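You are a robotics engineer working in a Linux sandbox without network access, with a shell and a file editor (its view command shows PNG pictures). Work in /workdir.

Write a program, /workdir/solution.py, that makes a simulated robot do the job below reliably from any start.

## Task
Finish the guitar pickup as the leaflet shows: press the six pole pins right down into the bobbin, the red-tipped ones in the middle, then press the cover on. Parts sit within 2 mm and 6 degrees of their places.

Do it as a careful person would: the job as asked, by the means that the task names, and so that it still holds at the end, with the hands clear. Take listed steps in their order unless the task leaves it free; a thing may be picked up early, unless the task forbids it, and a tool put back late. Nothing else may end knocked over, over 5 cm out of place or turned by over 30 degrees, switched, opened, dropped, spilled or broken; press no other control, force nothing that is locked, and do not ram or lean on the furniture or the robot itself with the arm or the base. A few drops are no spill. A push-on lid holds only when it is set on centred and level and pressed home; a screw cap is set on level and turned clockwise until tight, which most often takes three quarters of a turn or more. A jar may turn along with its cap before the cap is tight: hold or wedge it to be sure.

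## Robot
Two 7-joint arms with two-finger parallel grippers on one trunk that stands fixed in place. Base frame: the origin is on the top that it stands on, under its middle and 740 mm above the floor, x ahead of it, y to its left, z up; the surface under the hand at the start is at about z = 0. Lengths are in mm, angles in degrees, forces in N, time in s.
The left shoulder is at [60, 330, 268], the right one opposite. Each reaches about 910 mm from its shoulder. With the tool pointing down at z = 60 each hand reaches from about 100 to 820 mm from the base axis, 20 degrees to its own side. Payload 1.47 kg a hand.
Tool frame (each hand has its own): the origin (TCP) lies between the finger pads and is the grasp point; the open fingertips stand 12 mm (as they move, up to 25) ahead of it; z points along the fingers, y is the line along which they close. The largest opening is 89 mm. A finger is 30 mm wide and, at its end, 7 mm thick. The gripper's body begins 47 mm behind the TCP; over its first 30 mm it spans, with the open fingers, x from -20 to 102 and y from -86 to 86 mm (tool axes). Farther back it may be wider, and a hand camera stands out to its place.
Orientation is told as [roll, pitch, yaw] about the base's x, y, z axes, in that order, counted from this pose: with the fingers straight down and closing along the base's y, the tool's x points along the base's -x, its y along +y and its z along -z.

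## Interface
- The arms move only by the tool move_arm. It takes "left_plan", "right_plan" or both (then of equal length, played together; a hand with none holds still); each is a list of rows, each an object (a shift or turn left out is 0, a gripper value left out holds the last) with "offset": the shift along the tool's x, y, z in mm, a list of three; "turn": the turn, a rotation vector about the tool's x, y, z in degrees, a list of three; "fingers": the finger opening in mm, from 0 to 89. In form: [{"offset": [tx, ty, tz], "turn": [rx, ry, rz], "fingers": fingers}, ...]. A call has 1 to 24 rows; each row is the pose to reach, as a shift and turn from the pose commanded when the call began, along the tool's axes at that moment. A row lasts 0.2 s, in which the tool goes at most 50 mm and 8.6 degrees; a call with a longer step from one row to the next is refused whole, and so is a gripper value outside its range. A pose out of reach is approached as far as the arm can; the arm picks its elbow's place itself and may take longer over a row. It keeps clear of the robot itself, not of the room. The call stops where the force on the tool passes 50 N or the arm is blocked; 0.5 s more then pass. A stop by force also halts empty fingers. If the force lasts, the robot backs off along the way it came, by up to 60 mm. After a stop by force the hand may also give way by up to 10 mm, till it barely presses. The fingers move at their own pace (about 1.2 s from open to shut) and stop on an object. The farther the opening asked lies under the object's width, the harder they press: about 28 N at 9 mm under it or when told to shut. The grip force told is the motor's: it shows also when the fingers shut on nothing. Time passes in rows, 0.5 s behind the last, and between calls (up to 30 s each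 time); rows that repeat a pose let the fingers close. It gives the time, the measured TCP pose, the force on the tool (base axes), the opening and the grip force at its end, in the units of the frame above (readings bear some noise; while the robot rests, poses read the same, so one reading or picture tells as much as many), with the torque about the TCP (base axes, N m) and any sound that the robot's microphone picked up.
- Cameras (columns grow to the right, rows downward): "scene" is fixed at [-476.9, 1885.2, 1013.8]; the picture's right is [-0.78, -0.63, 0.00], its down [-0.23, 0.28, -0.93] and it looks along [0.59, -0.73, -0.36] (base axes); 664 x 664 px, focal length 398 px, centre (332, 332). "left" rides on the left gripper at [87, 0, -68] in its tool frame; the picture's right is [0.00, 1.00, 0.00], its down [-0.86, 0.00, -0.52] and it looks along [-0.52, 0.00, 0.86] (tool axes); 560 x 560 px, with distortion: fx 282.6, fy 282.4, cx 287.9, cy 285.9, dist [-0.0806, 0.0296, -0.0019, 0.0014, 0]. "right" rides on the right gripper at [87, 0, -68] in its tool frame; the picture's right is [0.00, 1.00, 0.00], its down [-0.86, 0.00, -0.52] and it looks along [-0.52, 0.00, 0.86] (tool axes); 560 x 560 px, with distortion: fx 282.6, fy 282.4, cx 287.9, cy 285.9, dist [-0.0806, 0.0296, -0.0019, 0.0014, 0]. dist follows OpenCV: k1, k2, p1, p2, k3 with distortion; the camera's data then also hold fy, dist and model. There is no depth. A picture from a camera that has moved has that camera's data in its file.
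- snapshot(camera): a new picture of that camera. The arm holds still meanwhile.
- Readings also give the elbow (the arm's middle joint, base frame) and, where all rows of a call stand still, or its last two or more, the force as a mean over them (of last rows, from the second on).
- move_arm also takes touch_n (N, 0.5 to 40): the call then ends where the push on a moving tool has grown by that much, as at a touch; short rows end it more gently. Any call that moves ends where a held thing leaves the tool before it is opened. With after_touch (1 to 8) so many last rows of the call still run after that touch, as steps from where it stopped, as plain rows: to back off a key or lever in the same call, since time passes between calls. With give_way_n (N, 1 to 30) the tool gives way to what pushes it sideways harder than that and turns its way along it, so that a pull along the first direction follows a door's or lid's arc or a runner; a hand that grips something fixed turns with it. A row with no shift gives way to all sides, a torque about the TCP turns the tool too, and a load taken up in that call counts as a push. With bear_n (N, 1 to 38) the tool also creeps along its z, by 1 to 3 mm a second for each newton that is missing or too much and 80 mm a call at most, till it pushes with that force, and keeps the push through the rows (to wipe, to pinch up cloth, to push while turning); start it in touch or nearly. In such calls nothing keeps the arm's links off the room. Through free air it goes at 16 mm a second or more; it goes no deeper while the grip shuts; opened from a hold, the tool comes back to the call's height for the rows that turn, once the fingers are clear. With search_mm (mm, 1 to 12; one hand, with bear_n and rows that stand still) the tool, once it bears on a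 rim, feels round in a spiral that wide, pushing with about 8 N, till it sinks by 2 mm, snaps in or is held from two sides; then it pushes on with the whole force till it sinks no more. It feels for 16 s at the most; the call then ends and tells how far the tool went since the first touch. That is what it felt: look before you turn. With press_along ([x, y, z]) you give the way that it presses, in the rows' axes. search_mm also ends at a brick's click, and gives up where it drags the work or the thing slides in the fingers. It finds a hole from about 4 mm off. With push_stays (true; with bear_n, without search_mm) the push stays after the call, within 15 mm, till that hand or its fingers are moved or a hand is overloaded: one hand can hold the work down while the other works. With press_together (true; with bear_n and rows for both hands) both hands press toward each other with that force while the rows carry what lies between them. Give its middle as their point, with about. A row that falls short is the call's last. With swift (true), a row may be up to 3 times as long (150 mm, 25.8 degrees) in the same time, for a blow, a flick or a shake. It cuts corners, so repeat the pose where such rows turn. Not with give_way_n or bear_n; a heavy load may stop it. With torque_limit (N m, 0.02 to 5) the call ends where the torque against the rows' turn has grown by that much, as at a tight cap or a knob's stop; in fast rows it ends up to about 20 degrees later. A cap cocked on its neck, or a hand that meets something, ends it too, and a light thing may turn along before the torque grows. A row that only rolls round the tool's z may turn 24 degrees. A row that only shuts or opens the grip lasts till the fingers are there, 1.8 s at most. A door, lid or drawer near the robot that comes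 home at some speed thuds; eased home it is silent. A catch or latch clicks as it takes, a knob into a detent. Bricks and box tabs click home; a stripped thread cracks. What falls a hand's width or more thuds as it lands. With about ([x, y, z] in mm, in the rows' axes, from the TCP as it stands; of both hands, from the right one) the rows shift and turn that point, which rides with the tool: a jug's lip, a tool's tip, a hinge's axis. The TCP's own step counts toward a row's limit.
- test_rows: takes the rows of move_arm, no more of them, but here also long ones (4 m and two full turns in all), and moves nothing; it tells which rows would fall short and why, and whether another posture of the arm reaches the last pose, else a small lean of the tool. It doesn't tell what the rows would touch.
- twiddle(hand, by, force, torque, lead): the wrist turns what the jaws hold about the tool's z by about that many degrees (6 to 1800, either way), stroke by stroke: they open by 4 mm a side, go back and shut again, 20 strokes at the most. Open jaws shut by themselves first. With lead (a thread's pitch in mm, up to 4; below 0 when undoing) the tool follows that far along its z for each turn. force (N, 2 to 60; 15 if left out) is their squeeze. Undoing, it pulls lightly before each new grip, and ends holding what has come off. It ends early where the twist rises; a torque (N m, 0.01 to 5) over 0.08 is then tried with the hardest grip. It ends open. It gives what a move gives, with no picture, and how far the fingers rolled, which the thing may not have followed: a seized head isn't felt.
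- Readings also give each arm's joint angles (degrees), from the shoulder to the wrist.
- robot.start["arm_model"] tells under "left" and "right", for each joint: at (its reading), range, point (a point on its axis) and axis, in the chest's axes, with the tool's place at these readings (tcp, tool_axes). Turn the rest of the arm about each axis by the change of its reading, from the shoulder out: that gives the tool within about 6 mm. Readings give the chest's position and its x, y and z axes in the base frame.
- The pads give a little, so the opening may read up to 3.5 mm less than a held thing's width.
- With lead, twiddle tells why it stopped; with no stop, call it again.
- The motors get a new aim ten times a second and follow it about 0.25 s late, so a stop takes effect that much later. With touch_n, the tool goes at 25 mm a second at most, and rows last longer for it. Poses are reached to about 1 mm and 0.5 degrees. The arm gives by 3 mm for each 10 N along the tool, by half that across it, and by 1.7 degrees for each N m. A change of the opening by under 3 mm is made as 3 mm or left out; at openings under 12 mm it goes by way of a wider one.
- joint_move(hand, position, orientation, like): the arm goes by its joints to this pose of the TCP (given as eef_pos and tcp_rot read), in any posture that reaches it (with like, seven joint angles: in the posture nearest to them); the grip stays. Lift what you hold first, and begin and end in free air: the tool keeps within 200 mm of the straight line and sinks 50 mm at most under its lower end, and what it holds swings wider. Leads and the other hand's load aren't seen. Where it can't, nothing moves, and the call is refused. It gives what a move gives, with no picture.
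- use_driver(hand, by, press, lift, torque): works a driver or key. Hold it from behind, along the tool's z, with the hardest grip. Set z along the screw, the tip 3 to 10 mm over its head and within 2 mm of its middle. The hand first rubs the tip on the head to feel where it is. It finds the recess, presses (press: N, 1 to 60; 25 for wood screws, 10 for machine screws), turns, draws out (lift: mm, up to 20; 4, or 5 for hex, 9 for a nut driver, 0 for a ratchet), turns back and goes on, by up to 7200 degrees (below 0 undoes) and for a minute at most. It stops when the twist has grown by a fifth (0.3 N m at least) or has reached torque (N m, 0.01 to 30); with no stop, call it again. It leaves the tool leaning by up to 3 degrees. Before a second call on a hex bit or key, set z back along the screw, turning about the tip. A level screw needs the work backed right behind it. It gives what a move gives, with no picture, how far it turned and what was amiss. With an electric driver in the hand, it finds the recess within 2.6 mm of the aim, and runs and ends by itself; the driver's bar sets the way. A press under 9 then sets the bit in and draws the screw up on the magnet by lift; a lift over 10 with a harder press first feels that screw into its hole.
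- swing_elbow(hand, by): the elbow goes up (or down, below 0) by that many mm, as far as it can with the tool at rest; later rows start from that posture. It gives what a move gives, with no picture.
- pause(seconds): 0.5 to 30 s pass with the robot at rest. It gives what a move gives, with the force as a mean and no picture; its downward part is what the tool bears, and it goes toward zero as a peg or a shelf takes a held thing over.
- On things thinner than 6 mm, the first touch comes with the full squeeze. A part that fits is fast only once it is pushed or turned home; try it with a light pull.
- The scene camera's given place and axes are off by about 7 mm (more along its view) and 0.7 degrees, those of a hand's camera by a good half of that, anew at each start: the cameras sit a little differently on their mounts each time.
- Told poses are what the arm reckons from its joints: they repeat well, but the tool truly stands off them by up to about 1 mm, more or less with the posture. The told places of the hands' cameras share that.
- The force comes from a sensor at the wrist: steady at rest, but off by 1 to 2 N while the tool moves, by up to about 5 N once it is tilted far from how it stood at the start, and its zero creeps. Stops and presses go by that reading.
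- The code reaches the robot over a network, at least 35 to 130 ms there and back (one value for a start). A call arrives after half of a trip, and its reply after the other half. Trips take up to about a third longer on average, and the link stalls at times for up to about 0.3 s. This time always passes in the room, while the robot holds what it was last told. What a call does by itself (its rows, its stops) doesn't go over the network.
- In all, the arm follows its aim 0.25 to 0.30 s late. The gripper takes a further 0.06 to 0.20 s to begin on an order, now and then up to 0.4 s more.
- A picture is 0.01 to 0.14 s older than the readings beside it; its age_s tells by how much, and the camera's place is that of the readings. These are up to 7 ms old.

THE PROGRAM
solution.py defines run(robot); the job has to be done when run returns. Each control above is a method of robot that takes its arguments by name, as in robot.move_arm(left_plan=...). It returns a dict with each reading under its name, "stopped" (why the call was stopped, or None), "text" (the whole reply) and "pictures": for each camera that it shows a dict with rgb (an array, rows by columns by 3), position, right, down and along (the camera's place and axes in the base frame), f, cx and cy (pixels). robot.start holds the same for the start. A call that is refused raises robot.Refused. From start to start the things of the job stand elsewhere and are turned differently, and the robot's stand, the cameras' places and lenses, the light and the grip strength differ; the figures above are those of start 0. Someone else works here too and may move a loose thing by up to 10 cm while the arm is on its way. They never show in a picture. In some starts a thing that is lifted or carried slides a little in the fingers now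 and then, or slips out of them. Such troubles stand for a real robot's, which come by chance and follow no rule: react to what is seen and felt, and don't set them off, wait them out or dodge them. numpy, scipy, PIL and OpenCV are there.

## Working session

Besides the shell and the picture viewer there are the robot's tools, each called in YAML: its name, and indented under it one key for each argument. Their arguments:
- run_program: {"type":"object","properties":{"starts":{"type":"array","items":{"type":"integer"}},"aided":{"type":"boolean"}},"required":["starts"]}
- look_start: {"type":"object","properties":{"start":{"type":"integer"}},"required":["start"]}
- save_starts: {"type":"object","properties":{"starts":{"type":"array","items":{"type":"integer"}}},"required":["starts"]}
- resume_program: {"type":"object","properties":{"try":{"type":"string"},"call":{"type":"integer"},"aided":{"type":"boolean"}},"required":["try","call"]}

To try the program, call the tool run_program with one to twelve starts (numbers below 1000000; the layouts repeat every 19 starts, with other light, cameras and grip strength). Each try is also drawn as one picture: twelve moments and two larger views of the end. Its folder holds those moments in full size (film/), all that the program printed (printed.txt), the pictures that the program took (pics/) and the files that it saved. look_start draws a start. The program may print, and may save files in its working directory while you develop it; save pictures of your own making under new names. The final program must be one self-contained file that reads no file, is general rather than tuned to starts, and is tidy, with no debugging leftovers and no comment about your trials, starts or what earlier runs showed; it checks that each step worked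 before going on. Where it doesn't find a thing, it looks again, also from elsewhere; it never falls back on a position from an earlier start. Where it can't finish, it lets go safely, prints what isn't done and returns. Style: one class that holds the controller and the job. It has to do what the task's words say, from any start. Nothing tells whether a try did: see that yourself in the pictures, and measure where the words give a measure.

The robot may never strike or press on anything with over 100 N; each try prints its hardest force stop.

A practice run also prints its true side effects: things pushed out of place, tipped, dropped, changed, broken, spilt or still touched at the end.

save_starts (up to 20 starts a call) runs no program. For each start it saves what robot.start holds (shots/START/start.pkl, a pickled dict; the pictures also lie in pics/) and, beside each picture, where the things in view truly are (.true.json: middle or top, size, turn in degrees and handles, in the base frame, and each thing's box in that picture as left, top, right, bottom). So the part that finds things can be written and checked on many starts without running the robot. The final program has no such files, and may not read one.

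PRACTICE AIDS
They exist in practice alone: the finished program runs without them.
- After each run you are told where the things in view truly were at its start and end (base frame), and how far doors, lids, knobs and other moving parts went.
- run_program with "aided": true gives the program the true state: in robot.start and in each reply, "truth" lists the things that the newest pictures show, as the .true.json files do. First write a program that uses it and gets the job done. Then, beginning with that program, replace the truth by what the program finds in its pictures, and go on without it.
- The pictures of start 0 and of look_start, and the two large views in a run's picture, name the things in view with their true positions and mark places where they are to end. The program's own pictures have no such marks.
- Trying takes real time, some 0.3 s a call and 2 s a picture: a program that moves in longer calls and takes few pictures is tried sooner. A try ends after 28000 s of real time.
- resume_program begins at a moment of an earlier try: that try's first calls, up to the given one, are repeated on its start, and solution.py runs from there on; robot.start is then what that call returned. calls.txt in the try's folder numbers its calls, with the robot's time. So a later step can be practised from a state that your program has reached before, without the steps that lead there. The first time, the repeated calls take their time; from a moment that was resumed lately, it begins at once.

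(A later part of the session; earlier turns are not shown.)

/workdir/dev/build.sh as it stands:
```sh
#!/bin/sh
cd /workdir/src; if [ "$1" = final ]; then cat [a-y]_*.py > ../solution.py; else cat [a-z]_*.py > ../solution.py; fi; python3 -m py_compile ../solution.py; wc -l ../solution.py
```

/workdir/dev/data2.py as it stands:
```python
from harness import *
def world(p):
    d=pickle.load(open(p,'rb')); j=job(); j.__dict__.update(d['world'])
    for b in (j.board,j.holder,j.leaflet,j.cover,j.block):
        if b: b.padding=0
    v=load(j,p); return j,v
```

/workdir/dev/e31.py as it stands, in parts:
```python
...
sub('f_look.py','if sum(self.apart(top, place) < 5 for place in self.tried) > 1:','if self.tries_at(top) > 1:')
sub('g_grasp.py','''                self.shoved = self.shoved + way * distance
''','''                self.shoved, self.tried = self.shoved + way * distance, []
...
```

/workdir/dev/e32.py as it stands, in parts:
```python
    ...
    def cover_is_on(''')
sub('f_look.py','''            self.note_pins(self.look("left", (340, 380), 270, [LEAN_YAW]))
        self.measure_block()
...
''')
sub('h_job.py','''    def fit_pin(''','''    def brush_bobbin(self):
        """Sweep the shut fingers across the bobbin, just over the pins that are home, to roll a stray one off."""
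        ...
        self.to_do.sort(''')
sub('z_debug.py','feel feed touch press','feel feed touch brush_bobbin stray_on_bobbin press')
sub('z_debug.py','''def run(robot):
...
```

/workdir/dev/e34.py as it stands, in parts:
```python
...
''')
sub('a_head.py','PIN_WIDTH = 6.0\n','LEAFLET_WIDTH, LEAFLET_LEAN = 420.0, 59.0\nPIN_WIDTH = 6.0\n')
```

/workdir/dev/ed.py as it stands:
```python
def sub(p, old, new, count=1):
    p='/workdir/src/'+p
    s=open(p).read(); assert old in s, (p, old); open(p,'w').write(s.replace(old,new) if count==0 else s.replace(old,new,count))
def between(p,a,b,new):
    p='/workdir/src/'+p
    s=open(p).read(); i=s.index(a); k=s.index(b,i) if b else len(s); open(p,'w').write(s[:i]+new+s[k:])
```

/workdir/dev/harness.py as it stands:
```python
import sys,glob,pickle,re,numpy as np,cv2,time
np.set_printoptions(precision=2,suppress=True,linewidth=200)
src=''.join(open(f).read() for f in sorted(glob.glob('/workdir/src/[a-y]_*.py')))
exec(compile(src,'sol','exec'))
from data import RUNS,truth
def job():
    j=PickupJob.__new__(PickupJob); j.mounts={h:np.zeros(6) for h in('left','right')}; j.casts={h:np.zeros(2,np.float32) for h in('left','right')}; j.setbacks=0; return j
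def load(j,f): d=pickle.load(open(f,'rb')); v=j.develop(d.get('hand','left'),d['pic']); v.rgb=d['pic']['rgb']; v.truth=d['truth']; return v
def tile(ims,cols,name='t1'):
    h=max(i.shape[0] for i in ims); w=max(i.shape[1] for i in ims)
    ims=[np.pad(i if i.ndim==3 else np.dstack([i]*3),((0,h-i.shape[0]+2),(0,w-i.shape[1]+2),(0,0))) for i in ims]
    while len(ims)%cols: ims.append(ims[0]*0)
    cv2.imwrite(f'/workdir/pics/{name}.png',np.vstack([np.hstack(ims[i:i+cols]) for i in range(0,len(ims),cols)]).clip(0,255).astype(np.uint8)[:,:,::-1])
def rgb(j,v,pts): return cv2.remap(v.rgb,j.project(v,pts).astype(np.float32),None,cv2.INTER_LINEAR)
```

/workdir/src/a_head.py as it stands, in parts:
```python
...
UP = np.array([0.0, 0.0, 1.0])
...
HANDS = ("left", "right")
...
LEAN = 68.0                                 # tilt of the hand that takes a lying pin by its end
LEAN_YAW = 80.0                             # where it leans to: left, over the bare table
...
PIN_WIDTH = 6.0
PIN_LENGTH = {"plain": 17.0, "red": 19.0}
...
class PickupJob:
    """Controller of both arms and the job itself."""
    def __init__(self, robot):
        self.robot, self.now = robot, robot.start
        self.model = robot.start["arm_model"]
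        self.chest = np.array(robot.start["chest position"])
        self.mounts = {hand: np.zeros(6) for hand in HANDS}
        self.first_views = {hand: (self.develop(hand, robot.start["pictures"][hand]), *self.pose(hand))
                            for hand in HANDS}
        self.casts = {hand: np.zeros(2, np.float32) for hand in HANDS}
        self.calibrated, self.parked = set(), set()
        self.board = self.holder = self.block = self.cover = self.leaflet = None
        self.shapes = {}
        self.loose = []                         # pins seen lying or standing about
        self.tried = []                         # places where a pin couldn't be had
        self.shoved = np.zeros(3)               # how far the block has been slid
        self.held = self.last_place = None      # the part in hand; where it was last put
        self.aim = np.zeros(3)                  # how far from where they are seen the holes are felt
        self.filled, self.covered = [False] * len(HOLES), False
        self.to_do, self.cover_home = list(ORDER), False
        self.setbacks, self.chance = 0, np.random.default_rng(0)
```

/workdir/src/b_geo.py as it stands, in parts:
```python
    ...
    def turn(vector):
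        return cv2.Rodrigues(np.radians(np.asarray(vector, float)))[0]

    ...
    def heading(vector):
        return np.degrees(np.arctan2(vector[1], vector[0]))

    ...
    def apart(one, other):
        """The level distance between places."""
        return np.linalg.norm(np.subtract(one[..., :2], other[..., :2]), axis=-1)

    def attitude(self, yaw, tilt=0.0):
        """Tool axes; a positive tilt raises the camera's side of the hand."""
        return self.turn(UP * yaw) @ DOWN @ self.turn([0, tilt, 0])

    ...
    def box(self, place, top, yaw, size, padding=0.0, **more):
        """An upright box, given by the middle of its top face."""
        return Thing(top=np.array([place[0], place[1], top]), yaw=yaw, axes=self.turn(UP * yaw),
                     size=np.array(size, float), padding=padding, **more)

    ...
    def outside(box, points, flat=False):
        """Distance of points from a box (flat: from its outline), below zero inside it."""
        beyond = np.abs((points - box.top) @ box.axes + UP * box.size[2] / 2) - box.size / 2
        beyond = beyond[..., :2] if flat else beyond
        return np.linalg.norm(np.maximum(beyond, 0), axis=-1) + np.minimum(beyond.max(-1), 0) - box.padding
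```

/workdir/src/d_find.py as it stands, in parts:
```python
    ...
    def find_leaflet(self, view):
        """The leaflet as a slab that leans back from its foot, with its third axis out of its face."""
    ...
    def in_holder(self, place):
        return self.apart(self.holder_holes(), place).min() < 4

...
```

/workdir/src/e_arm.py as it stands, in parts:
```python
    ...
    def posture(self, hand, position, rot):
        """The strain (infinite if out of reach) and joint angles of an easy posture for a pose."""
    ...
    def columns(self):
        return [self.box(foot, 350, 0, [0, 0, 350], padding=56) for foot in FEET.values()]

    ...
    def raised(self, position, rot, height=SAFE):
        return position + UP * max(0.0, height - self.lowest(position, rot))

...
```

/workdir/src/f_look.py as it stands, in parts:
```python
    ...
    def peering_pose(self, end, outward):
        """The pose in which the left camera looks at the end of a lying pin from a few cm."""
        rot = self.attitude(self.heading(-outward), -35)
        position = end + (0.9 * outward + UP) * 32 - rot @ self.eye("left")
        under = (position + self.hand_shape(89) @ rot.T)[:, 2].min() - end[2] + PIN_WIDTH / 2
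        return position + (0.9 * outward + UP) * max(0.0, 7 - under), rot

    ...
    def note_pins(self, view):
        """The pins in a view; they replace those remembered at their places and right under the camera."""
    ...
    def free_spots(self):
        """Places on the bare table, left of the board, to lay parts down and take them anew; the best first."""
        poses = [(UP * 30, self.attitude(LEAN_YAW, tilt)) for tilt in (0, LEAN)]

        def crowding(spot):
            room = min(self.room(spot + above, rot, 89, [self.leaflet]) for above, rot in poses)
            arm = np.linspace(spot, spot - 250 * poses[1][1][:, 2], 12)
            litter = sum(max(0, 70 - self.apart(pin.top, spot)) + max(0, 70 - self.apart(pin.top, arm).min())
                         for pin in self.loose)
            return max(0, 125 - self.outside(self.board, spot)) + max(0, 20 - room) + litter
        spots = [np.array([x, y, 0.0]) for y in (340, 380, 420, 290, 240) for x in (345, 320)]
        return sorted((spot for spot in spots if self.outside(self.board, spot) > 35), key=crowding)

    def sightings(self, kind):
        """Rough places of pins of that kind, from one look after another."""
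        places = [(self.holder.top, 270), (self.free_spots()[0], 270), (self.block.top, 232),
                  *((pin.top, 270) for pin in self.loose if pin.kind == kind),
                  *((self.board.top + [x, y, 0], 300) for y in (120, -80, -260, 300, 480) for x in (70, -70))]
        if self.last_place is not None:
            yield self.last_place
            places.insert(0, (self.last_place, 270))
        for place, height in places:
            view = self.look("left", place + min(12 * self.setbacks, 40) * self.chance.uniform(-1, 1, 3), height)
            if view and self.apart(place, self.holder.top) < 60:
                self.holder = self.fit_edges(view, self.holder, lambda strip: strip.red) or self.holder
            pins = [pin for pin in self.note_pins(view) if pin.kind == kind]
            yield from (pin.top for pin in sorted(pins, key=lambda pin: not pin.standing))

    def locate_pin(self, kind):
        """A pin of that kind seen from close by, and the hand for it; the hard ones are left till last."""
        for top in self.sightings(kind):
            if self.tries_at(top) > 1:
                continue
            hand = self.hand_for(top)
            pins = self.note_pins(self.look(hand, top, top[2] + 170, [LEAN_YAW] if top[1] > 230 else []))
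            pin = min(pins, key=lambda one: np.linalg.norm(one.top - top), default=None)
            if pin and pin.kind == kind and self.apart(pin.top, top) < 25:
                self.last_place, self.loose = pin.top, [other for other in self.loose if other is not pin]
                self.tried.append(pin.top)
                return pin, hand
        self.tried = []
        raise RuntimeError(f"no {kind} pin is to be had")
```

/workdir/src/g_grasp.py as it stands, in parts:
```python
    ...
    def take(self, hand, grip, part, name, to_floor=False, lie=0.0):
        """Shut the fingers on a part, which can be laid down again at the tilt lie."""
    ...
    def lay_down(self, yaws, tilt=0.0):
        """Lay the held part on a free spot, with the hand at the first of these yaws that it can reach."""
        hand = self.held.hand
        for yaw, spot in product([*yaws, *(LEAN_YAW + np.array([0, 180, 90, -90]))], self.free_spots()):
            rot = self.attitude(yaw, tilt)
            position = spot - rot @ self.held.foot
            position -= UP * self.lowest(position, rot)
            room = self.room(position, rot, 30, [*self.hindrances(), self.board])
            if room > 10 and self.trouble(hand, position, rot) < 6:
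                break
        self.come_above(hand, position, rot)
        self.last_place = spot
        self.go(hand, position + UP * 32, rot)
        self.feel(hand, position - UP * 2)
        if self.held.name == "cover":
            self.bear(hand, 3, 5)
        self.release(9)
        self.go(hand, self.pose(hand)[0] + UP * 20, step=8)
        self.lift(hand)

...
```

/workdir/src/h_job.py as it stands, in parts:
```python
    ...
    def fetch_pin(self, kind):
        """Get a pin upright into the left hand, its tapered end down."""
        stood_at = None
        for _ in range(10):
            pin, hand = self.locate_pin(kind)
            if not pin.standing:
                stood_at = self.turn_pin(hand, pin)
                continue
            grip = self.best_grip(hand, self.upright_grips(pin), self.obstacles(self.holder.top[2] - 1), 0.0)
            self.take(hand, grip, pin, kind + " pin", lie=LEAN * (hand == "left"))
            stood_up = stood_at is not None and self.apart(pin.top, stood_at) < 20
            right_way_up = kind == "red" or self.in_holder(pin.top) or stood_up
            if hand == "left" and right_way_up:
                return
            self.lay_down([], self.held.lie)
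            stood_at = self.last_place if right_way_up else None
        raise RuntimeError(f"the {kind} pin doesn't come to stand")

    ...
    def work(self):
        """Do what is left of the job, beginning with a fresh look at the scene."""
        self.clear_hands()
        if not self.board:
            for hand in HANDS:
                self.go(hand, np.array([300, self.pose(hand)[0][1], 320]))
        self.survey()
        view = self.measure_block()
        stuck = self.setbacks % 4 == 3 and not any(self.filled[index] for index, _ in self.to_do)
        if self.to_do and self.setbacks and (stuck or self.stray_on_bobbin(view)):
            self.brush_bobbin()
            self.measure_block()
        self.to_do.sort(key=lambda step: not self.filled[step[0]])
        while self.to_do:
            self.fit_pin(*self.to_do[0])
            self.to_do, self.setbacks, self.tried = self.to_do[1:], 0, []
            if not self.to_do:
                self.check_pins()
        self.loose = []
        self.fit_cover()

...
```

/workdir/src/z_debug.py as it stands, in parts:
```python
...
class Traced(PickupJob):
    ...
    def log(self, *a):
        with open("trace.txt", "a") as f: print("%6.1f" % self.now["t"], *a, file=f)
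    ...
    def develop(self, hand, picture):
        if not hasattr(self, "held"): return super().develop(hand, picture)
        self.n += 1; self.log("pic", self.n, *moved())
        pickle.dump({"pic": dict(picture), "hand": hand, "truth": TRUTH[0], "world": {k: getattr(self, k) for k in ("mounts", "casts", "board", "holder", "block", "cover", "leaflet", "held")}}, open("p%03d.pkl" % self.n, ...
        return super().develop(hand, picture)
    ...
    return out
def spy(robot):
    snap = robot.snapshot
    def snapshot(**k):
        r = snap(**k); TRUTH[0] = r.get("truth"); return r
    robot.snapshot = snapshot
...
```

```bash
cd /workdir/dev; export OMP_NUM_THREADS=1 OPENBLAS_NUM_THREADS=1; python3 - <<'E'
import glob,re
for f in sorted(glob.glob('/workdir/runs/0[123]*/trace.txt')):
    s=open(f).read()
    L=re.findall(r'\n *([\d.]+) pic \d+ [^\n]*?leaf\[(.*?)\] y(\S+)',s)
    E=re.findall(r'\n *([\d.]+) find_leaflet .*?-> <top=\[(.*?)\]',s)
    err=[max(abs(float(e[1].split()[k])-float([l for l in L if float(l[0])<=float(e[0])][-1][1].split(',')[k])) for k in (0,1)) for e in E if L and float(L[0][0])<=float(e[0])]
    if len(L)>1 or (err and max(err)>20): print(f[14:-10],L,[round(e) for e in err])
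E
```

```text
024_start59 [('7.8', '516, -118, 133', '-85'), ('193.3', '522, -151, 133', '-86')] [6]
024_start60 [('7.9', '517, -200, 133', '-99')] [49]
024_start75 [('6.3', '520, -311, 133', '-96')] [21]
026_start79 [('7.6', '517, -200, 133', '-99')] [9, 11, 34, 145, 128, 38, 42, 127, 153]
026_start80 [('7.3', '517, -84, 133', '-77'), ('155.7', '527, -612, 133', '-52')] [12]
027_start100 [('8.2', '512, -107, 133', '-102')] [8, 38, 53, 45, 49]
027_start102 [('11.1', '538, -174, 133', '-96')] [63]
027_start105 [('7.5', '481, -57, 133', '-81')] [14, 11, 16, 16, 21, 22, 22, 15, 20, 18, 22, 20]
028_start105 [('7.2', '481, -57, 133', '-81')] [14, 6, 15, 20, 21, 17, 16, 21, 23, 23, 18, 19]
029_start105 [('7.0', '481, -57, 133', '-81')] [13, 18, 22, 20, 18, 20, 17, 20, 18, 14, 17, 19, 20, 20, 25, 22]
029_start126 [('7.4', '513, -98, 133', '-75'), ('514.2', '530, -163, 133', '-77')] [11, 26, 41, 8, 10, 7, 7, 10, 8, 8, 7, 8, 8, 10, 8]
029_start127 [('11.4', '517, -42, 133', '-102'), ('1534.5', '525, -41, 133', '-101'), ('1681.3', '528, -42, 133', '-100'), ('1781.3', '533, -44, 133', '-99')] [9, 85, 107, 83, 55, 65, 86, 13, 26, 104, 43, 17, 45, 55, 17, 13, 7, 6]
```

resume_program:
  try: "038_start303"
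  call: 573
  aided: true

```text
start 303: the program crashed; ended at 1016 s after 0 calls; force stops 0; side effects: none; picture: runs/039_start303/film.png
truly, at the start (base frame, mm): clamped pickup bobbin middle [256.0, -210.0, 29.0], turned -110.0 degrees; plain pole pin middle [229.0, -53.0, 22.0], turned -91.0 degrees; plain pole pin middle [228.0, -101.0, 22.0], turned -91.0 degrees; red-tipped pole pin middle [229.0, -77.0, 23.0], turned -91.0 degrees; red-tipped pole pin middle [338.0, -134.0, 13.0], turned -110.0 degrees; plain pole pin middle [272.0, -11.0, 3.0], turned 69.0 degrees; plain pole pin middle [301.0, -80.0, 13.0], turned 121.0 degrees; cream pickup cover middle [249.0, -407.0, 14.0], turned -146.0 degrees; pickup board middle [253.0, -207.0, 9.0], turned -91.0 degrees; pickup leaflet middle [520.0, -311.0, 133.0], turned -96.0 degrees
truly, at the end (base frame, mm): clamped pickup bobbin middle [257.0, -210.0, 29.0], turned -110.0 degrees; plain pole pin middle [251.0, -225.0, 41.0], turned -111.0 degrees; plain pole pin middle [262.0, -195.0, 41.0], turned -111.0 degrees; red-tipped pole pin middle [255.0, -215.0, 42.0], turned -111.0 degrees; red-tipped pole pin middle [258.0, -205.0, 42.0], turned -129.0 degrees; plain pole pin middle [336.0, 52.0, 3.0], turned 140.0 degrees; cream pickup cover middle [250.0, -407.0, 14.0], turned -147.0 degrees; pickup board middle [254.0, -207.0, 9.0], turned -91.0 degrees; pickup leaflet middle [520.0, -311.0, 133.0], turned -96.0 degrees
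Traceback (most recent call last):
  File "solution.py", line 1472, in run
    job = Traced(robot); t = time.process_time()
  File "solution.py", line 52, in __init__
    self.first_views = {hand: (self.develop(hand, robot.start["pictures"][hand]), *self.pose(hand))
                                                  ~~~~~~~~~~~~~~~~~~~~~~~^^^^^^
KeyError: 'right'
```

```bash
cd /workdir/dev; export OMP_NUM_THREADS=1 OPENBLAS_NUM_THREADS=1; python3 - <<'E'
from ed import *
sub('z_debug.py','''    spy(robot)
''','''    spy(robot)
    for hand in HANDS:
        if hand not in robot.start.setdefault("pictures", {}): robot.start["pictures"][hand] = robot.snapshot(camera=hand)["pictures"][hand]
''')
E
sh build.sh; cat > c46.py <<'E'
from data2 import *
from multiprocessing import Pool
cv2.setNumThreads(1)
P=[]
for f in sorted(glob.glob('/workdir/runs/0[23]*/trace.txt')):
    P+=[f[:-9]+'p%03d.pkl'%int(n) for n in re.findall(r'pic (\d+)[^\n]*\n *[\d.]+ find_leaflet',open(f).read())]
def one(p):
    j,v=world(p); t=[t for t in v.truth or [] if 'leaflet' in t['name']]
    if not t: return None
    l=j.find_leaflet(v)
    if not l: return p,np.array([999,999,999.])
    d=(l.top-t[0]['centre']); a=j.turn(UP*t[0]['yaw'])
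    return p,np.r_[(d@a)[:2], (j.heading(l.axes[:,0])-t[0]['yaw']+180)%360-180]
R=[r for r in Pool(2).map(one,P) if r]
E=np.array([r[1] for r in R]); print(len(R),np.percentile(E,[1,10,50,90,99],axis=0))
for p,e in R:
    if abs(e[0])>25 or abs(e[1])>20 or abs(e[2])>5: print(p[14:],e)
E
time python3 c46.py
```

```text
1481 ../solution.py
258 [[ -9.53 -17.72  -1.  ]
 [ -7.33 -13.41  -1.  ]
 [ -0.86 -11.64   0.  ]
 [  7.01  -9.45   1.  ]
 [  9.63  -4.56   1.  ]]
026_start80/p058.pkl [999. 999. 999.]
real	3m43.954s
user	7m9.944s
sys	0m4.329s
```

resume_program:
  try: "038_start303"
  call: 573
  aided: true

```text
start 303: the program ran to its end; ended at 5719 s after 2592 calls; force stops 0; side effects: none; picture: runs/040_start303/film.png
truly, at the start (base frame, mm): clamped pickup bobbin middle [256.0, -210.0, 29.0], turned -110.0 degrees; plain pole pin middle [229.0, -53.0, 22.0], turned -91.0 degrees; plain pole pin middle [228.0, -101.0, 22.0], turned -91.0 degrees; red-tipped pole pin middle [229.0, -77.0, 23.0], turned -91.0 degrees; red-tipped pole pin middle [338.0, -134.0, 13.0], turned -110.0 degrees; plain pole pin middle [272.0, -11.0, 3.0], turned 69.0 degrees; plain pole pin middle [301.0, -80.0, 13.0], turned 121.0 degrees; cream pickup cover middle [249.0, -407.0, 14.0], turned -146.0 degrees; pickup board middle [253.0, -207.0, 9.0], turned -91.0 degrees; pickup leaflet middle [520.0, -311.0, 133.0], turned -96.0 degrees
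truly, at the end (base frame, mm): clamped pickup bobbin middle [257.0, -210.0, 29.0], turned -110.0 degrees; plain pole pin middle [251.0, -225.0, 41.0], turned -110.0 degrees; plain pole pin middle [262.0, -196.0, 41.0], turned -111.0 degrees; red-tipped pole pin middle [255.0, -215.0, 42.0], turned -111.0 degrees; red-tipped pole pin middle [258.0, -205.0, 42.0], turned -129.0 degrees; cream pickup cover middle [250.0, -407.0, 14.0], turned -147.0 degrees; pickup board middle [253.0, -207.0, 9.0], turned -91.0 degrees; pickup leaflet middle [520.0, -311.0, 133.0], turned -96.0 degrees
Looking again: the plain pin doesn't come to stand.
Looking again: the plain pin doesn't come to stand.
Looking again: the plain pin doesn't come to stand.
Looking again: the plain pin doesn't come to stand.
Looking again: the plain pin doesn't come to stand.
Looking again: the plain pin doesn't come to stand.
Looking again: the plain pin doesn't come to stand.
Looking again: the plain pin left the fingers.
Looking again: the plain pin doesn't come to stand.
Looking again: the plain pin doesn't come to stand.
Looking again: the plain pin doesn't come to stand.
Looking again: the plain pin left the fingers.
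Not done: 2 pins and the cover are not pressed home.
```

```bash
cd /workdir/runs; head -c 100000 040_start303/trace.txt | grep -vE "swing|mv[0-9]|can_follow|glide.*False|pic [0-9]+$" | cut -c1-210 | sed -e 's/padding=0.00//g' -e 's/  */ /g' | sed -n 1,100p
```

```text
1022.0 pic 1 clamp[257, -210, 29] y-110 t0; plain[251, -225, 41] y-111 t1; plain[262, -195, 41] y-111 t0; red-t[255, -215, 42] y-111 t0; red-t[258, -205, 42] y-129 t0; plain[391, 266, 9] y-87 t180; plain[336, 5
1023.9 find_leaflet (<hand=left position=[ 199.9 -215.4 379.7]>) -> <top=[ 511.9 -310. 137.1] >
1037.2 survey () -> None
1045.9 measure_block () -> <hand=left position=[ 256.3 -212. 243.2]> <top=[ 257.1 -210.4 32. ] yaw=69.74 > [-1.55, 0.57, 0.5, 0.69, 0.86, -0.89]
1047.5 measure_block () -> <hand=left position=[ 256.1 -211.2 242.7]> <top=[ 257.2 -210.4 32. ] yaw=69.74 > [-1.6, 0.55, 0.52, 0.68, 0.87, -0.89]
1055.8 feel (left, [ 254.6 -217.6 72.3]) -> 2.90
1055.8 touch (red pin, [ 254.6 -217.6 75.3], R) -> -0.10
1070.5 press ([ 254.6 -217.6 75.3], -0.10) -> True
1070.5 fit_pin (2, red) -> None
1072.1 measure_block () -> <hand=left position=[ 255.7 -211.2 242.5]> <top=[ 257. -210.4 32. ] yaw=69.86 > [-1.53, 0.58, 0.51, 0.68, 0.85, -0.88]
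1080.3 feel (left, [ 259.7 -203.2 72.3]) -> 3.10
1080.3 touch (red pin, [ 259.7 -203.2 75.3], R) -> 0.10
1095.2 press ([ 259.7 -203.2 75.3], 0.10) -> True
1095.2 fit_pin (3, red) -> None
1096.9 measure_block () -> <hand=left position=[ 255.8 -211.5 242.5]> <top=[ 257.1 -210.7 32. ] yaw=69.79 > [-1.53, 0.58, 0.5, 0.7, 0.87, -0.87]
1105.4 feel (left, [ 250.9 -227.7 70.3]) -> 3.10
1105.4 touch (plain pin, [ 250.9 -227.7 73.3], R) -> 0.10
1120.4 press ([ 250.9 -227.7 73.3], 0.10) -> True
1120.4 fit_pin (1, plain) -> None
1121.8 measure_block () -> <hand=left position=[ 256. -212.1 242.9]> <top=[ 257.4 -210.7 32. ] yaw=69.84 > [-1.57, 0.59, 0.52, 0.69, 0.84, -0.83]
1130.3 feel (left, [ 263.6 -193.7 70.3]) -> 3.10
1130.3 touch (plain pin, [ 263.6 -193.7 73.3], R) -> 0.10
1145.3 press ([ 263.6 -193.7 73.3], 0.10) -> True
1145.3 fit_pin (4, plain) -> None
1149.1 locate_pin (plain) -> (<top=[336.9 52.2 6. ] yaw=49.84 kind=plain standing=False pointed=False>, left)
1162.6 bluntness (<hand=left position=[366.1 85.8 42.4]>, [342.3 58.7 3. ], [0.6 0.8 0. ]) -> 0.81
1172.6 bluntness (<hand=left position=[309.8 16.5 41.5]>, [331.4 45.7 3. ], [-0.6 -0.8 -0. ]) -> -0.95
1172.6 tell_ends (<top=[336.9 52.2 6. ] yaw=49.84 kind=plain standing=False pointed=False>) -> <top=[336.9 52.2 6. ] yaw=49.84 kind=plain standing=False pointed=True>
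1172.6 best_grip (left, , 5.00) -> None
1172.6 best_grip (left, , 1.00) -> <position=[336.9 52.2 25.6] opening=13.00 cost=0.00 width=6.00 skew=0 room=43.86 rating=-3.00 aside=[ 0.6 0.8 -0. ]>
1186.1 feel (left, [336.9 52.2 22.6]) -> 2.50
1188.4 take (left, <position=[336.9 52.2 25.6] opening=13.00 cost=0.00 width=6.00 skew=0 room=43.86 rating=-3.00 aside=[ 0.6 0.8 -0. ]>, <top=[336.9 52.2 6. ] yaw=49.84 kind=plain standing=Fa
1194.9 glide (left, [345. 339.9 24.3], R) -> True
1203.1 feel (left, [345. 339.9 22.3]) -> 2.90
1207.7 lay_down () -> None
1209.6 pic 18 plain[345, 339, 3] y170 t90;
1209.6 locate_pin (plain) -> (<top=[345.1 339.2 6. ] yaw=80.52 kind=plain standing=False pointed=False>, left)
1209.6 tell_ends (<top=[345.1 339.2 6. ] yaw=80.52 kind=plain standing=False pointed=False>) -> <top=[345.1 339.2 6. ] yaw=80.52 kind=plain standing=False pointed=False>
1209.6 best_grip (left, , 5.00) -> None
1209.6 best_grip (left, , 1.00) -> <position=[345.1 339.2 25.6] opening=13.00 cost=0.00 width=6.00 skew=0 room=53.28 rating=-3.00 aside=[ 0.2 1. -0. ]>
1221.7 feel (left, [345.1 339.2 22.6]) -> 2.70
1223.8 take (left, <position=[345.1 339.2 25.6] opening=13.00 cost=0.00 width=6.00 skew=0 room=53.28 rating=-3.00 aside=[ 0.2 1. -0. ]>, <top=[345.1 339.2 6. ] yaw=80.52 kind=plain standing=Fa
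1227.2 glide (left, [345. 340.1 24.3], R) -> True
1235.3 feel (left, [345. 340.1 22.3]) -> 3.20
1239.6 lay_down () -> None
1241.3 locate_pin (plain) -> (<top=[345.7 340.1 6. ] yaw=81.24 kind=plain standing=False pointed=False>, left)
1241.3 tell_ends (<top=[345.7 340.1 6. ] yaw=81.24 kind=plain standing=False pointed=False>) -> <top=[345.7 340.1 6. ] yaw=81.24 kind=plain standing=False pointed=False>
1241.3 best_grip (left, , 5.00) -> None
1241.3 best_grip (left, , 1.00) -> <position=[345.7 340.1 25.6] opening=13.00 cost=0.00 width=6.00 skew=0 room=53.98 rating=-3.00 aside=[ 0.2 1. -0. ]>
1253.4 feel (left, [345.7 340.1 22.6]) -> 2.60
1255.6 take (left, <position=[345.7 340.1 25.6] opening=13.00 cost=0.00 width=6.00 skew=0 room=53.98 rating=-3.00 aside=[ 0.2 1. -0. ]>, <top=[345.7 340.1 6. ] yaw=81.24 kind=plain standing=Fa
1259.1 glide (left, [345. 339.9 24.3], R) -> True
1267.4 feel (left, [345. 339.9 22.3]) -> 2.70
1271.9 lay_down () -> None
1273.6 locate_pin (plain) -> (<top=[346. 339.8 6. ] yaw=79.16 kind=plain standing=False pointed=False>, left)
1273.6 tell_ends (<top=[346. 339.8 6. ] yaw=79.16 kind=plain standing=False pointed=False>) -> <top=[346. 339.8 6. ] yaw=79.16 kind=plain standing=False pointed=False>
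1273.6 best_grip (left, , 5.00) -> None
1273.6 best_grip (left, , 1.00) -> <position=[346. 339.8 25.6] opening=13.00 cost=0.00 width=6.00 skew=0 room=52.31 rating=-3.00 aside=[ 0.2 1. -0. ]>
1285.8 feel (left, [346. 339.8 22.6]) -> 2.70
1288.0 take (left, <position=[346. 339.8 25.6] opening=13.00 cost=0.00 width=6.00 skew=0 room=52.31 rating=-3.00 aside=[ 0.2 1. -0. ]>, <top=[346. 339.8 6. ] yaw=79.16 kind=plain standing=Fa
1291.5 glide (left, [344.9 339.7 24.3], R) -> True
1299.8 feel (left, [344.9 339.7 22.3]) -> 2.80
1304.1 lay_down () -> None
1305.7 locate_pin (plain) -> (<top=[345.2 340. 6. ] yaw=80.78 kind=plain standing=False pointed=False>, left)
1305.7 tell_ends (<top=[345.2 340. 6. ] yaw=80.78 kind=plain standing=False pointed=False>) -> <top=[345.2 340. 6. ] yaw=80.78 kind=plain standing=False pointed=False>
1305.7 best_grip (left, , 5.00) -> None
1305.7 best_grip (left, , 1.00) -> <position=[345.2 340. 25.6] opening=13.00 cost=0.00 width=6.00 skew=0 room=54.01 rating=-3.00 aside=[ 0.2 1. -0. ]>
1317.9 feel (left, [345.2 340. 22.6]) -> 2.50
1320.2 take (left, <position=[345.2 340. 25.6] opening=13.00 cost=0.00 width=6.00 skew=0 room=54.01 rating=-3.00 aside=[ 0.2 1. -0. ]>, <top=[345.2 340. 6. ] yaw=80.78 kind=plain standing=Fa
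1323.7 glide (left, [344.9 339.7 24.3], R) -> True
1331.7 feel (left, [344.9 339.7 22.3]) -> 3.00
1336.2 lay_down () -> None
1337.8 locate_pin (plain) -> (<top=[345.2 339.7 6. ] yaw=79.60 kind=plain standing=False pointed=False>, left)
1337.8 tell_ends (<top=[345.2 339.7 6. ] yaw=79.60 kind=plain standing=False pointed=False>) -> <top=[345.2 339.7 6. ] yaw=79.60 kind=plain standing=False pointed=False>
1337.8 best_grip (left, , 5.00) -> None
1337.8 best_grip (left, , 1.00) -> <position=[345.2 339.7 25.6] opening=13.00 cost=0.00 width=6.00 skew=0 room=52.43 rating=-3.00 aside=[ 0.2 1. -0. ]>
1350.0 feel (left, [345.2 339.7 22.6]) -> 2.60
1352.2 take (left, <position=[345.2 339.7 25.6] opening=13.00 cost=0.00 width=6.00 skew=0 room=52.43 rating=-3.00 aside=[ 0.2 1. -0. ]>, <top=[345.2 339.7 6. ] yaw=79.60 kind=plain standing=Fa
1355.8 glide (left, [345. 340.2 24.3], R) -> True
1364.1 feel (left, [345. 340.2 22.3]) -> 3.00
1368.6 lay_down () -> None
1370.4 locate_pin (plain) -> (<top=[345.6 339.3 6. ] yaw=79.98 kind=plain standing=False pointed=False>, left)
1370.4 tell_ends (<top=[345.6 339.3 6. ] yaw=79.98 kind=plain standing=False pointed=False>) -> <top=[345.6 339.3 6. ] yaw=79.98 kind=plain standing=False pointed=False>
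1370.4 best_grip (left, , 5.00) -> None
1370.4 best_grip (left, , 1.00) -> <position=[345.6 339.3 25.6] opening=13.00 cost=0.00 width=6.00 skew=0 room=52.78 rating=-3.00 aside=[ 0.2 1. -0. ]>
1382.9 feel (left, [345.6 339.3 22.6]) -> 2.50
1385.2 take (left, <position=[345.6 339.3 25.6] opening=13.00 cost=0.00 width=6.00 skew=0 room=52.78 rating=-3.00 aside=[ 0.2 1. -0. ]>, <top=[345.6 339.3 6. ] yaw=79.98 kind=plain standing=Fa
1388.7 glide (left, [345. 340. 24.3], R) -> True
1397.0 feel (left, [345. 340. 22.3]) -> 2.80
1401.8 lay_down () -> None
1403.6 locate_pin (plain) -> (<top=[345.6 339.9 6. ] yaw=80.09 kind=plain standing=False pointed=False>, left)
1403.6 tell_ends (<top=[345.6 339.9 6. ] yaw=80.09 kind=plain standing=False pointed=False>) -> <top=[345.6 339.9 6. ] yaw=80.09 kind=plain standing=False pointed=False>
1403.6 best_grip (left, , 5.00) -> None
1403.6 best_grip (left, , 1.00) -> <position=[345.6 339.9 25.6] opening=13.00 cost=0.00 width=6.00 skew=0 room=53.39 rating=-3.00 aside=[ 0.2 1. -0. ]>
1416.0 feel (left, [345.6 339.9 22.6]) -> 2.70
1418.1 take (left, <position=[345.6 339.9 25.6] opening=13.00 cost=0.00 width=6.00 skew=0 room=53.39 rating=-3.00 aside=[ 0.2 1. -0. ]>, <top=[345.6 339.9 6. ] yaw=80.09 kind=plain standing=Fa
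1421.6 glide (left, [345. 339.9 24.3], R) -> True
1429.9 feel (left, [345. 339.9 22.3]) -> 2.80
1434.4 lay_down () -> None
1436.1 locate_pin (plain) -> (<top=[345.7 340.4 6. ] yaw=79.73 kind=plain standing=False pointed=False>, left)
```

```bash
cd /workdir/dev; export OMP_NUM_THREADS=1 OPENBLAS_NUM_THREADS=1; python3 - <<'E'
from ed import *
between('f_look.py','''        poses = [(UP * 30, self.attitude(LEAN_YAW, tilt))''','''        spots = [np.array([x, y, 0.0])''','''        along = self.turn(UP * LEAN_YAW)[:, 0]
        poses = [(UP * 30, self.attitude(LEAN_YAW, tilt)) for tilt in (0, LEAN)]
        poses += [self.peering_pose((UP * PIN_WIDTH + way * PIN_LENGTH["plain"]) / 2, way) for way in (along, -along)]

        def crowding(spot):
            room = min(self.room(spot + shift, rot, 89, [self.leaflet, *self.loose]) for shift, rot in poses)
            litter = sum(max(0, 60 - self.apart(pin.top, spot)) for pin in self.loose)
            in_vain = max(0, sum(self.apart(spot, old) < 5 for old in self.laid) - 2)
            return max(0, 125 - self.outside(self.board, spot)) + 4 * max(0, 18 - room) + litter + 20 * in_vain

''')
sub('a_head.py','''        self.shoved = np.zeros(3) ''','''        self.laid = []                          # spots where the part at work has been laid down
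        self.shoved = np.zeros(3) ''')
sub('g_grasp.py','''        self.last_place = spot
''','''        self.last_place = spot
        self.laid.append(spot)
''')
sub('h_job.py','''self.to_do, self.setbacks, self.tried = self.to_do[1:], 0, []''','''self.to_do, self.setbacks, self.tried, self.laid = self.to_do[1:], 0, [], []''')
sub('z_debug.py','''        self.n += 1; self.log("pic"''','''        if self.now["t"] - self.robot.start["t"] > 2300: raise KeyboardInterrupt("too long")
        self.n += 1; self.log("pic"''')
E
git -C /workdir status 2>/dev/null | head -1; sed -n '/def free_spots/,/def sightings/p' ../src/f_look.py; cat > c47.py <<'E'
from data2 import *
st=pickle.load(open(sorted(glob.glob('/workdir/shots/*/start.pkl'))[0],'rb'))
class R: start=st
j=PickupJob(R); d=pickle.load(open('/workdir/runs/040_start303/p018.pkl','rb')); j.__dict__.update(d['world'])
along=j.turn(UP*LEAN_YAW)[:,0]
for y in (340,380,420,290,240):
    for x in (345,320):
        s=np.array([x,y,0.]); P=[j.peering_pose(s+(UP*6+w*17)/2,w) for w in (along,-along)]+[(s+UP*24+along*20,j.attitude(80,68)),(s+UP*30,j.attitude(80,-22))]
        print(x,y,[round(max(j.posture('left',p,r)[0],j.posture('left',j.raised(p,r),r)[0]),1) for p,r in P],[round(j.room(p,r,89,j.columns())) for p,r in P])
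import time
for loose in ([],[[391,266]],[[345,420]],[[345,300],[330,440]],[[345,340]]):
    j.loose=[j.box(p,17,0,[6,6,17]) for p in loose]; t=time.time(); print(loose,[s[:2].tolist() for s in j.free_spots()[:4]],time.time()-t)
E
python3 c47.py
```

```text
    def free_spots(self):
        """Places on the bare table, left of the board, to lay parts down and take them anew; the best first."""
        along = self.turn(UP * LEAN_YAW)[:, 0]
        poses = [(UP * 30, self.attitude(LEAN_YAW, tilt)) for tilt in (0, LEAN)]
        poses += [self.peering_pose((UP * PIN_WIDTH + way * PIN_LENGTH["plain"]) / 2, way) for way in (along, -along)]

        def crowding(spot):
            room = min(self.room(spot + shift, rot, 89, [self.leaflet, *self.loose]) for shift, rot in poses)
            litter = sum(max(0, 60 - self.apart(pin.top, spot)) for pin in self.loose)
            in_vain = max(0, sum(self.apart(spot, old) < 5 for old in self.laid) - 2)
            return max(0, 125 - self.outside(self.board, spot)) + 4 * max(0, 18 - room) + litter + 20 * in_vain

        spots = [np.array([x, y, 0.0]) for y in (340, 380, 420, 290, 240) for x in (345, 320)]
        return sorted((spot for spot in spots if self.outside(self.board, spot) > 35), key=crowding)

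    def sightings(self, kind):
345 340 [np.float64(0.1), np.float64(0.2), np.float64(0.3), np.float64(0.4)] [135, 139, 155, 137]
320 340 [np.float64(0.3), np.float64(0.8), np.float64(0.4), np.float64(1.5)] [110, 114, 131, 112]
345 380 [np.float64(0.0), np.float64(0.3), np.float64(0.3), np.float64(0.6)] [133, 135, 168, 130]
320 380 [np.float64(0.1), np.float64(1.0), np.float64(0.3), np.float64(1.8)] [108, 110, 145, 105]
345 420 [np.float64(0.0), np.float64(0.3), np.float64(0.2), np.float64(0.6)] [140, 140, 186, 124]
320 420 [np.float64(0.0), np.float64(1.0), np.float64(0.3), np.float64(1.7)] [116, 116, 166, 99]
345 290 [np.float64(0.1), np.float64(0.1), np.float64(0.4), np.float64(0.1)] [144, 148, 149, 146]
320 290 [np.float64(0.5), np.float64(0.4), np.float64(0.5), np.float64(0.7)] [119, 123, 124, 121]
345 240 [np.float64(0.1), np.float64(0.1), np.float64(0.5), np.float64(0.0)] [152, 156, 154, 158]
320 240 [np.float64(0.4), np.float64(0.1), np.float64(0.6), np.float64(0.1)] [128, 132, 130, 134]
[] [[345.0, 340.0], [320.0, 340.0], [345.0, 380.0], [320.0, 380.0]] 0.012880802154541016
[[391, 266]] [[345.0, 380.0], [320.0, 380.0], [345.0, 420.0], [320.0, 420.0]] 0.021917104721069336
[[345, 420]] [[345.0, 240.0], [320.0, 240.0], [320.0, 340.0], [345.0, 340.0]] 0.021814823150634766
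[[345, 300], [330, 440]] [[320.0, 240.0], [345.0, 240.0], [345.0, 380.0], [320.0, 380.0]] 0.0312345027923584
[[345, 340]] [[345.0, 420.0], [320.0, 340.0], [320.0, 420.0], [320.0, 380.0]] 0.022088050842285156
```

```bash
cd /workdir/dev; export OMP_NUM_THREADS=1 OPENBLAS_NUM_THREADS=1; python3 - <<'E'
from ed import *
sub('f_look.py','''    def sightings(self, kind):''','''    def may_be(self, pin, kind):
        """Whether a pin may be of that kind; a red one that stands on its head looks plain."""
        return pin.kind == kind or (kind == "red" and pin.standing and not self.in_holder(pin.top))

    def sightings(self, kind):''')
sub('f_look.py','''for pin in self.loose if pin.kind == kind),''','''for pin in self.loose if self.may_be(pin, kind)),''')
sub('f_look.py','''self.note_pins(view) if pin.kind == kind]''','''self.note_pins(view) if self.may_be(pin, kind)]''')
sub('f_look.py','''sorted(pins, key=lambda pin: not pin.standing))''','''sorted(pins, key=lambda pin: (pin.kind != kind, not pin.standing)))''')
sub('f_look.py','''if pin and pin.kind == kind and self''','''if pin and self.may_be(pin, kind) and self''')
sub('h_job.py','''            self.take(hand, grip, pin, kind + " pin", lie=LEAN * (hand == "left"))''','''            self.take(hand, grip, pin, pin.kind + " pin", lie=LEAN * (hand == "left"))''')
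sub('h_job.py','''right_way_up = kind == "red" or self.in_holder''','''right_way_up = pin.kind == "red" or self.in_holder''')
sub('h_job.py','''            if hand == "left" and right_way_up:''','''            if hand == "left" and right_way_up and pin.kind == kind:''')
E
sed -n '/def fetch_pin/,/def turn_pin/p' ../src/h_job.py; sh build.sh
```

```text
    def fetch_pin(self, kind):
        """Get a pin upright into the left hand, its tapered end down."""
        stood_at = None
        for _ in range(10):
            pin, hand = self.locate_pin(kind)
            if not pin.standing:
                stood_at = self.turn_pin(hand, pin)
                continue
            grip = self.best_grip(hand, self.upright_grips(pin), self.obstacles(self.holder.top[2] - 1), 0.0)
            self.take(hand, grip, pin, pin.kind + " pin", lie=LEAN * (hand == "left"))
            stood_up = stood_at is not None and self.apart(pin.top, stood_at) < 20
            right_way_up = pin.kind == "red" or self.in_holder(pin.top) or stood_up
            if hand == "left" and right_way_up and pin.kind == kind:
                return
            self.lay_down([], self.held.lie)
            stood_at = self.last_place if right_way_up else None
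        raise RuntimeError(f"the {kind} pin doesn't come to stand")

    def turn_pin(self, hand, pin):
1490 ../solution.py
```

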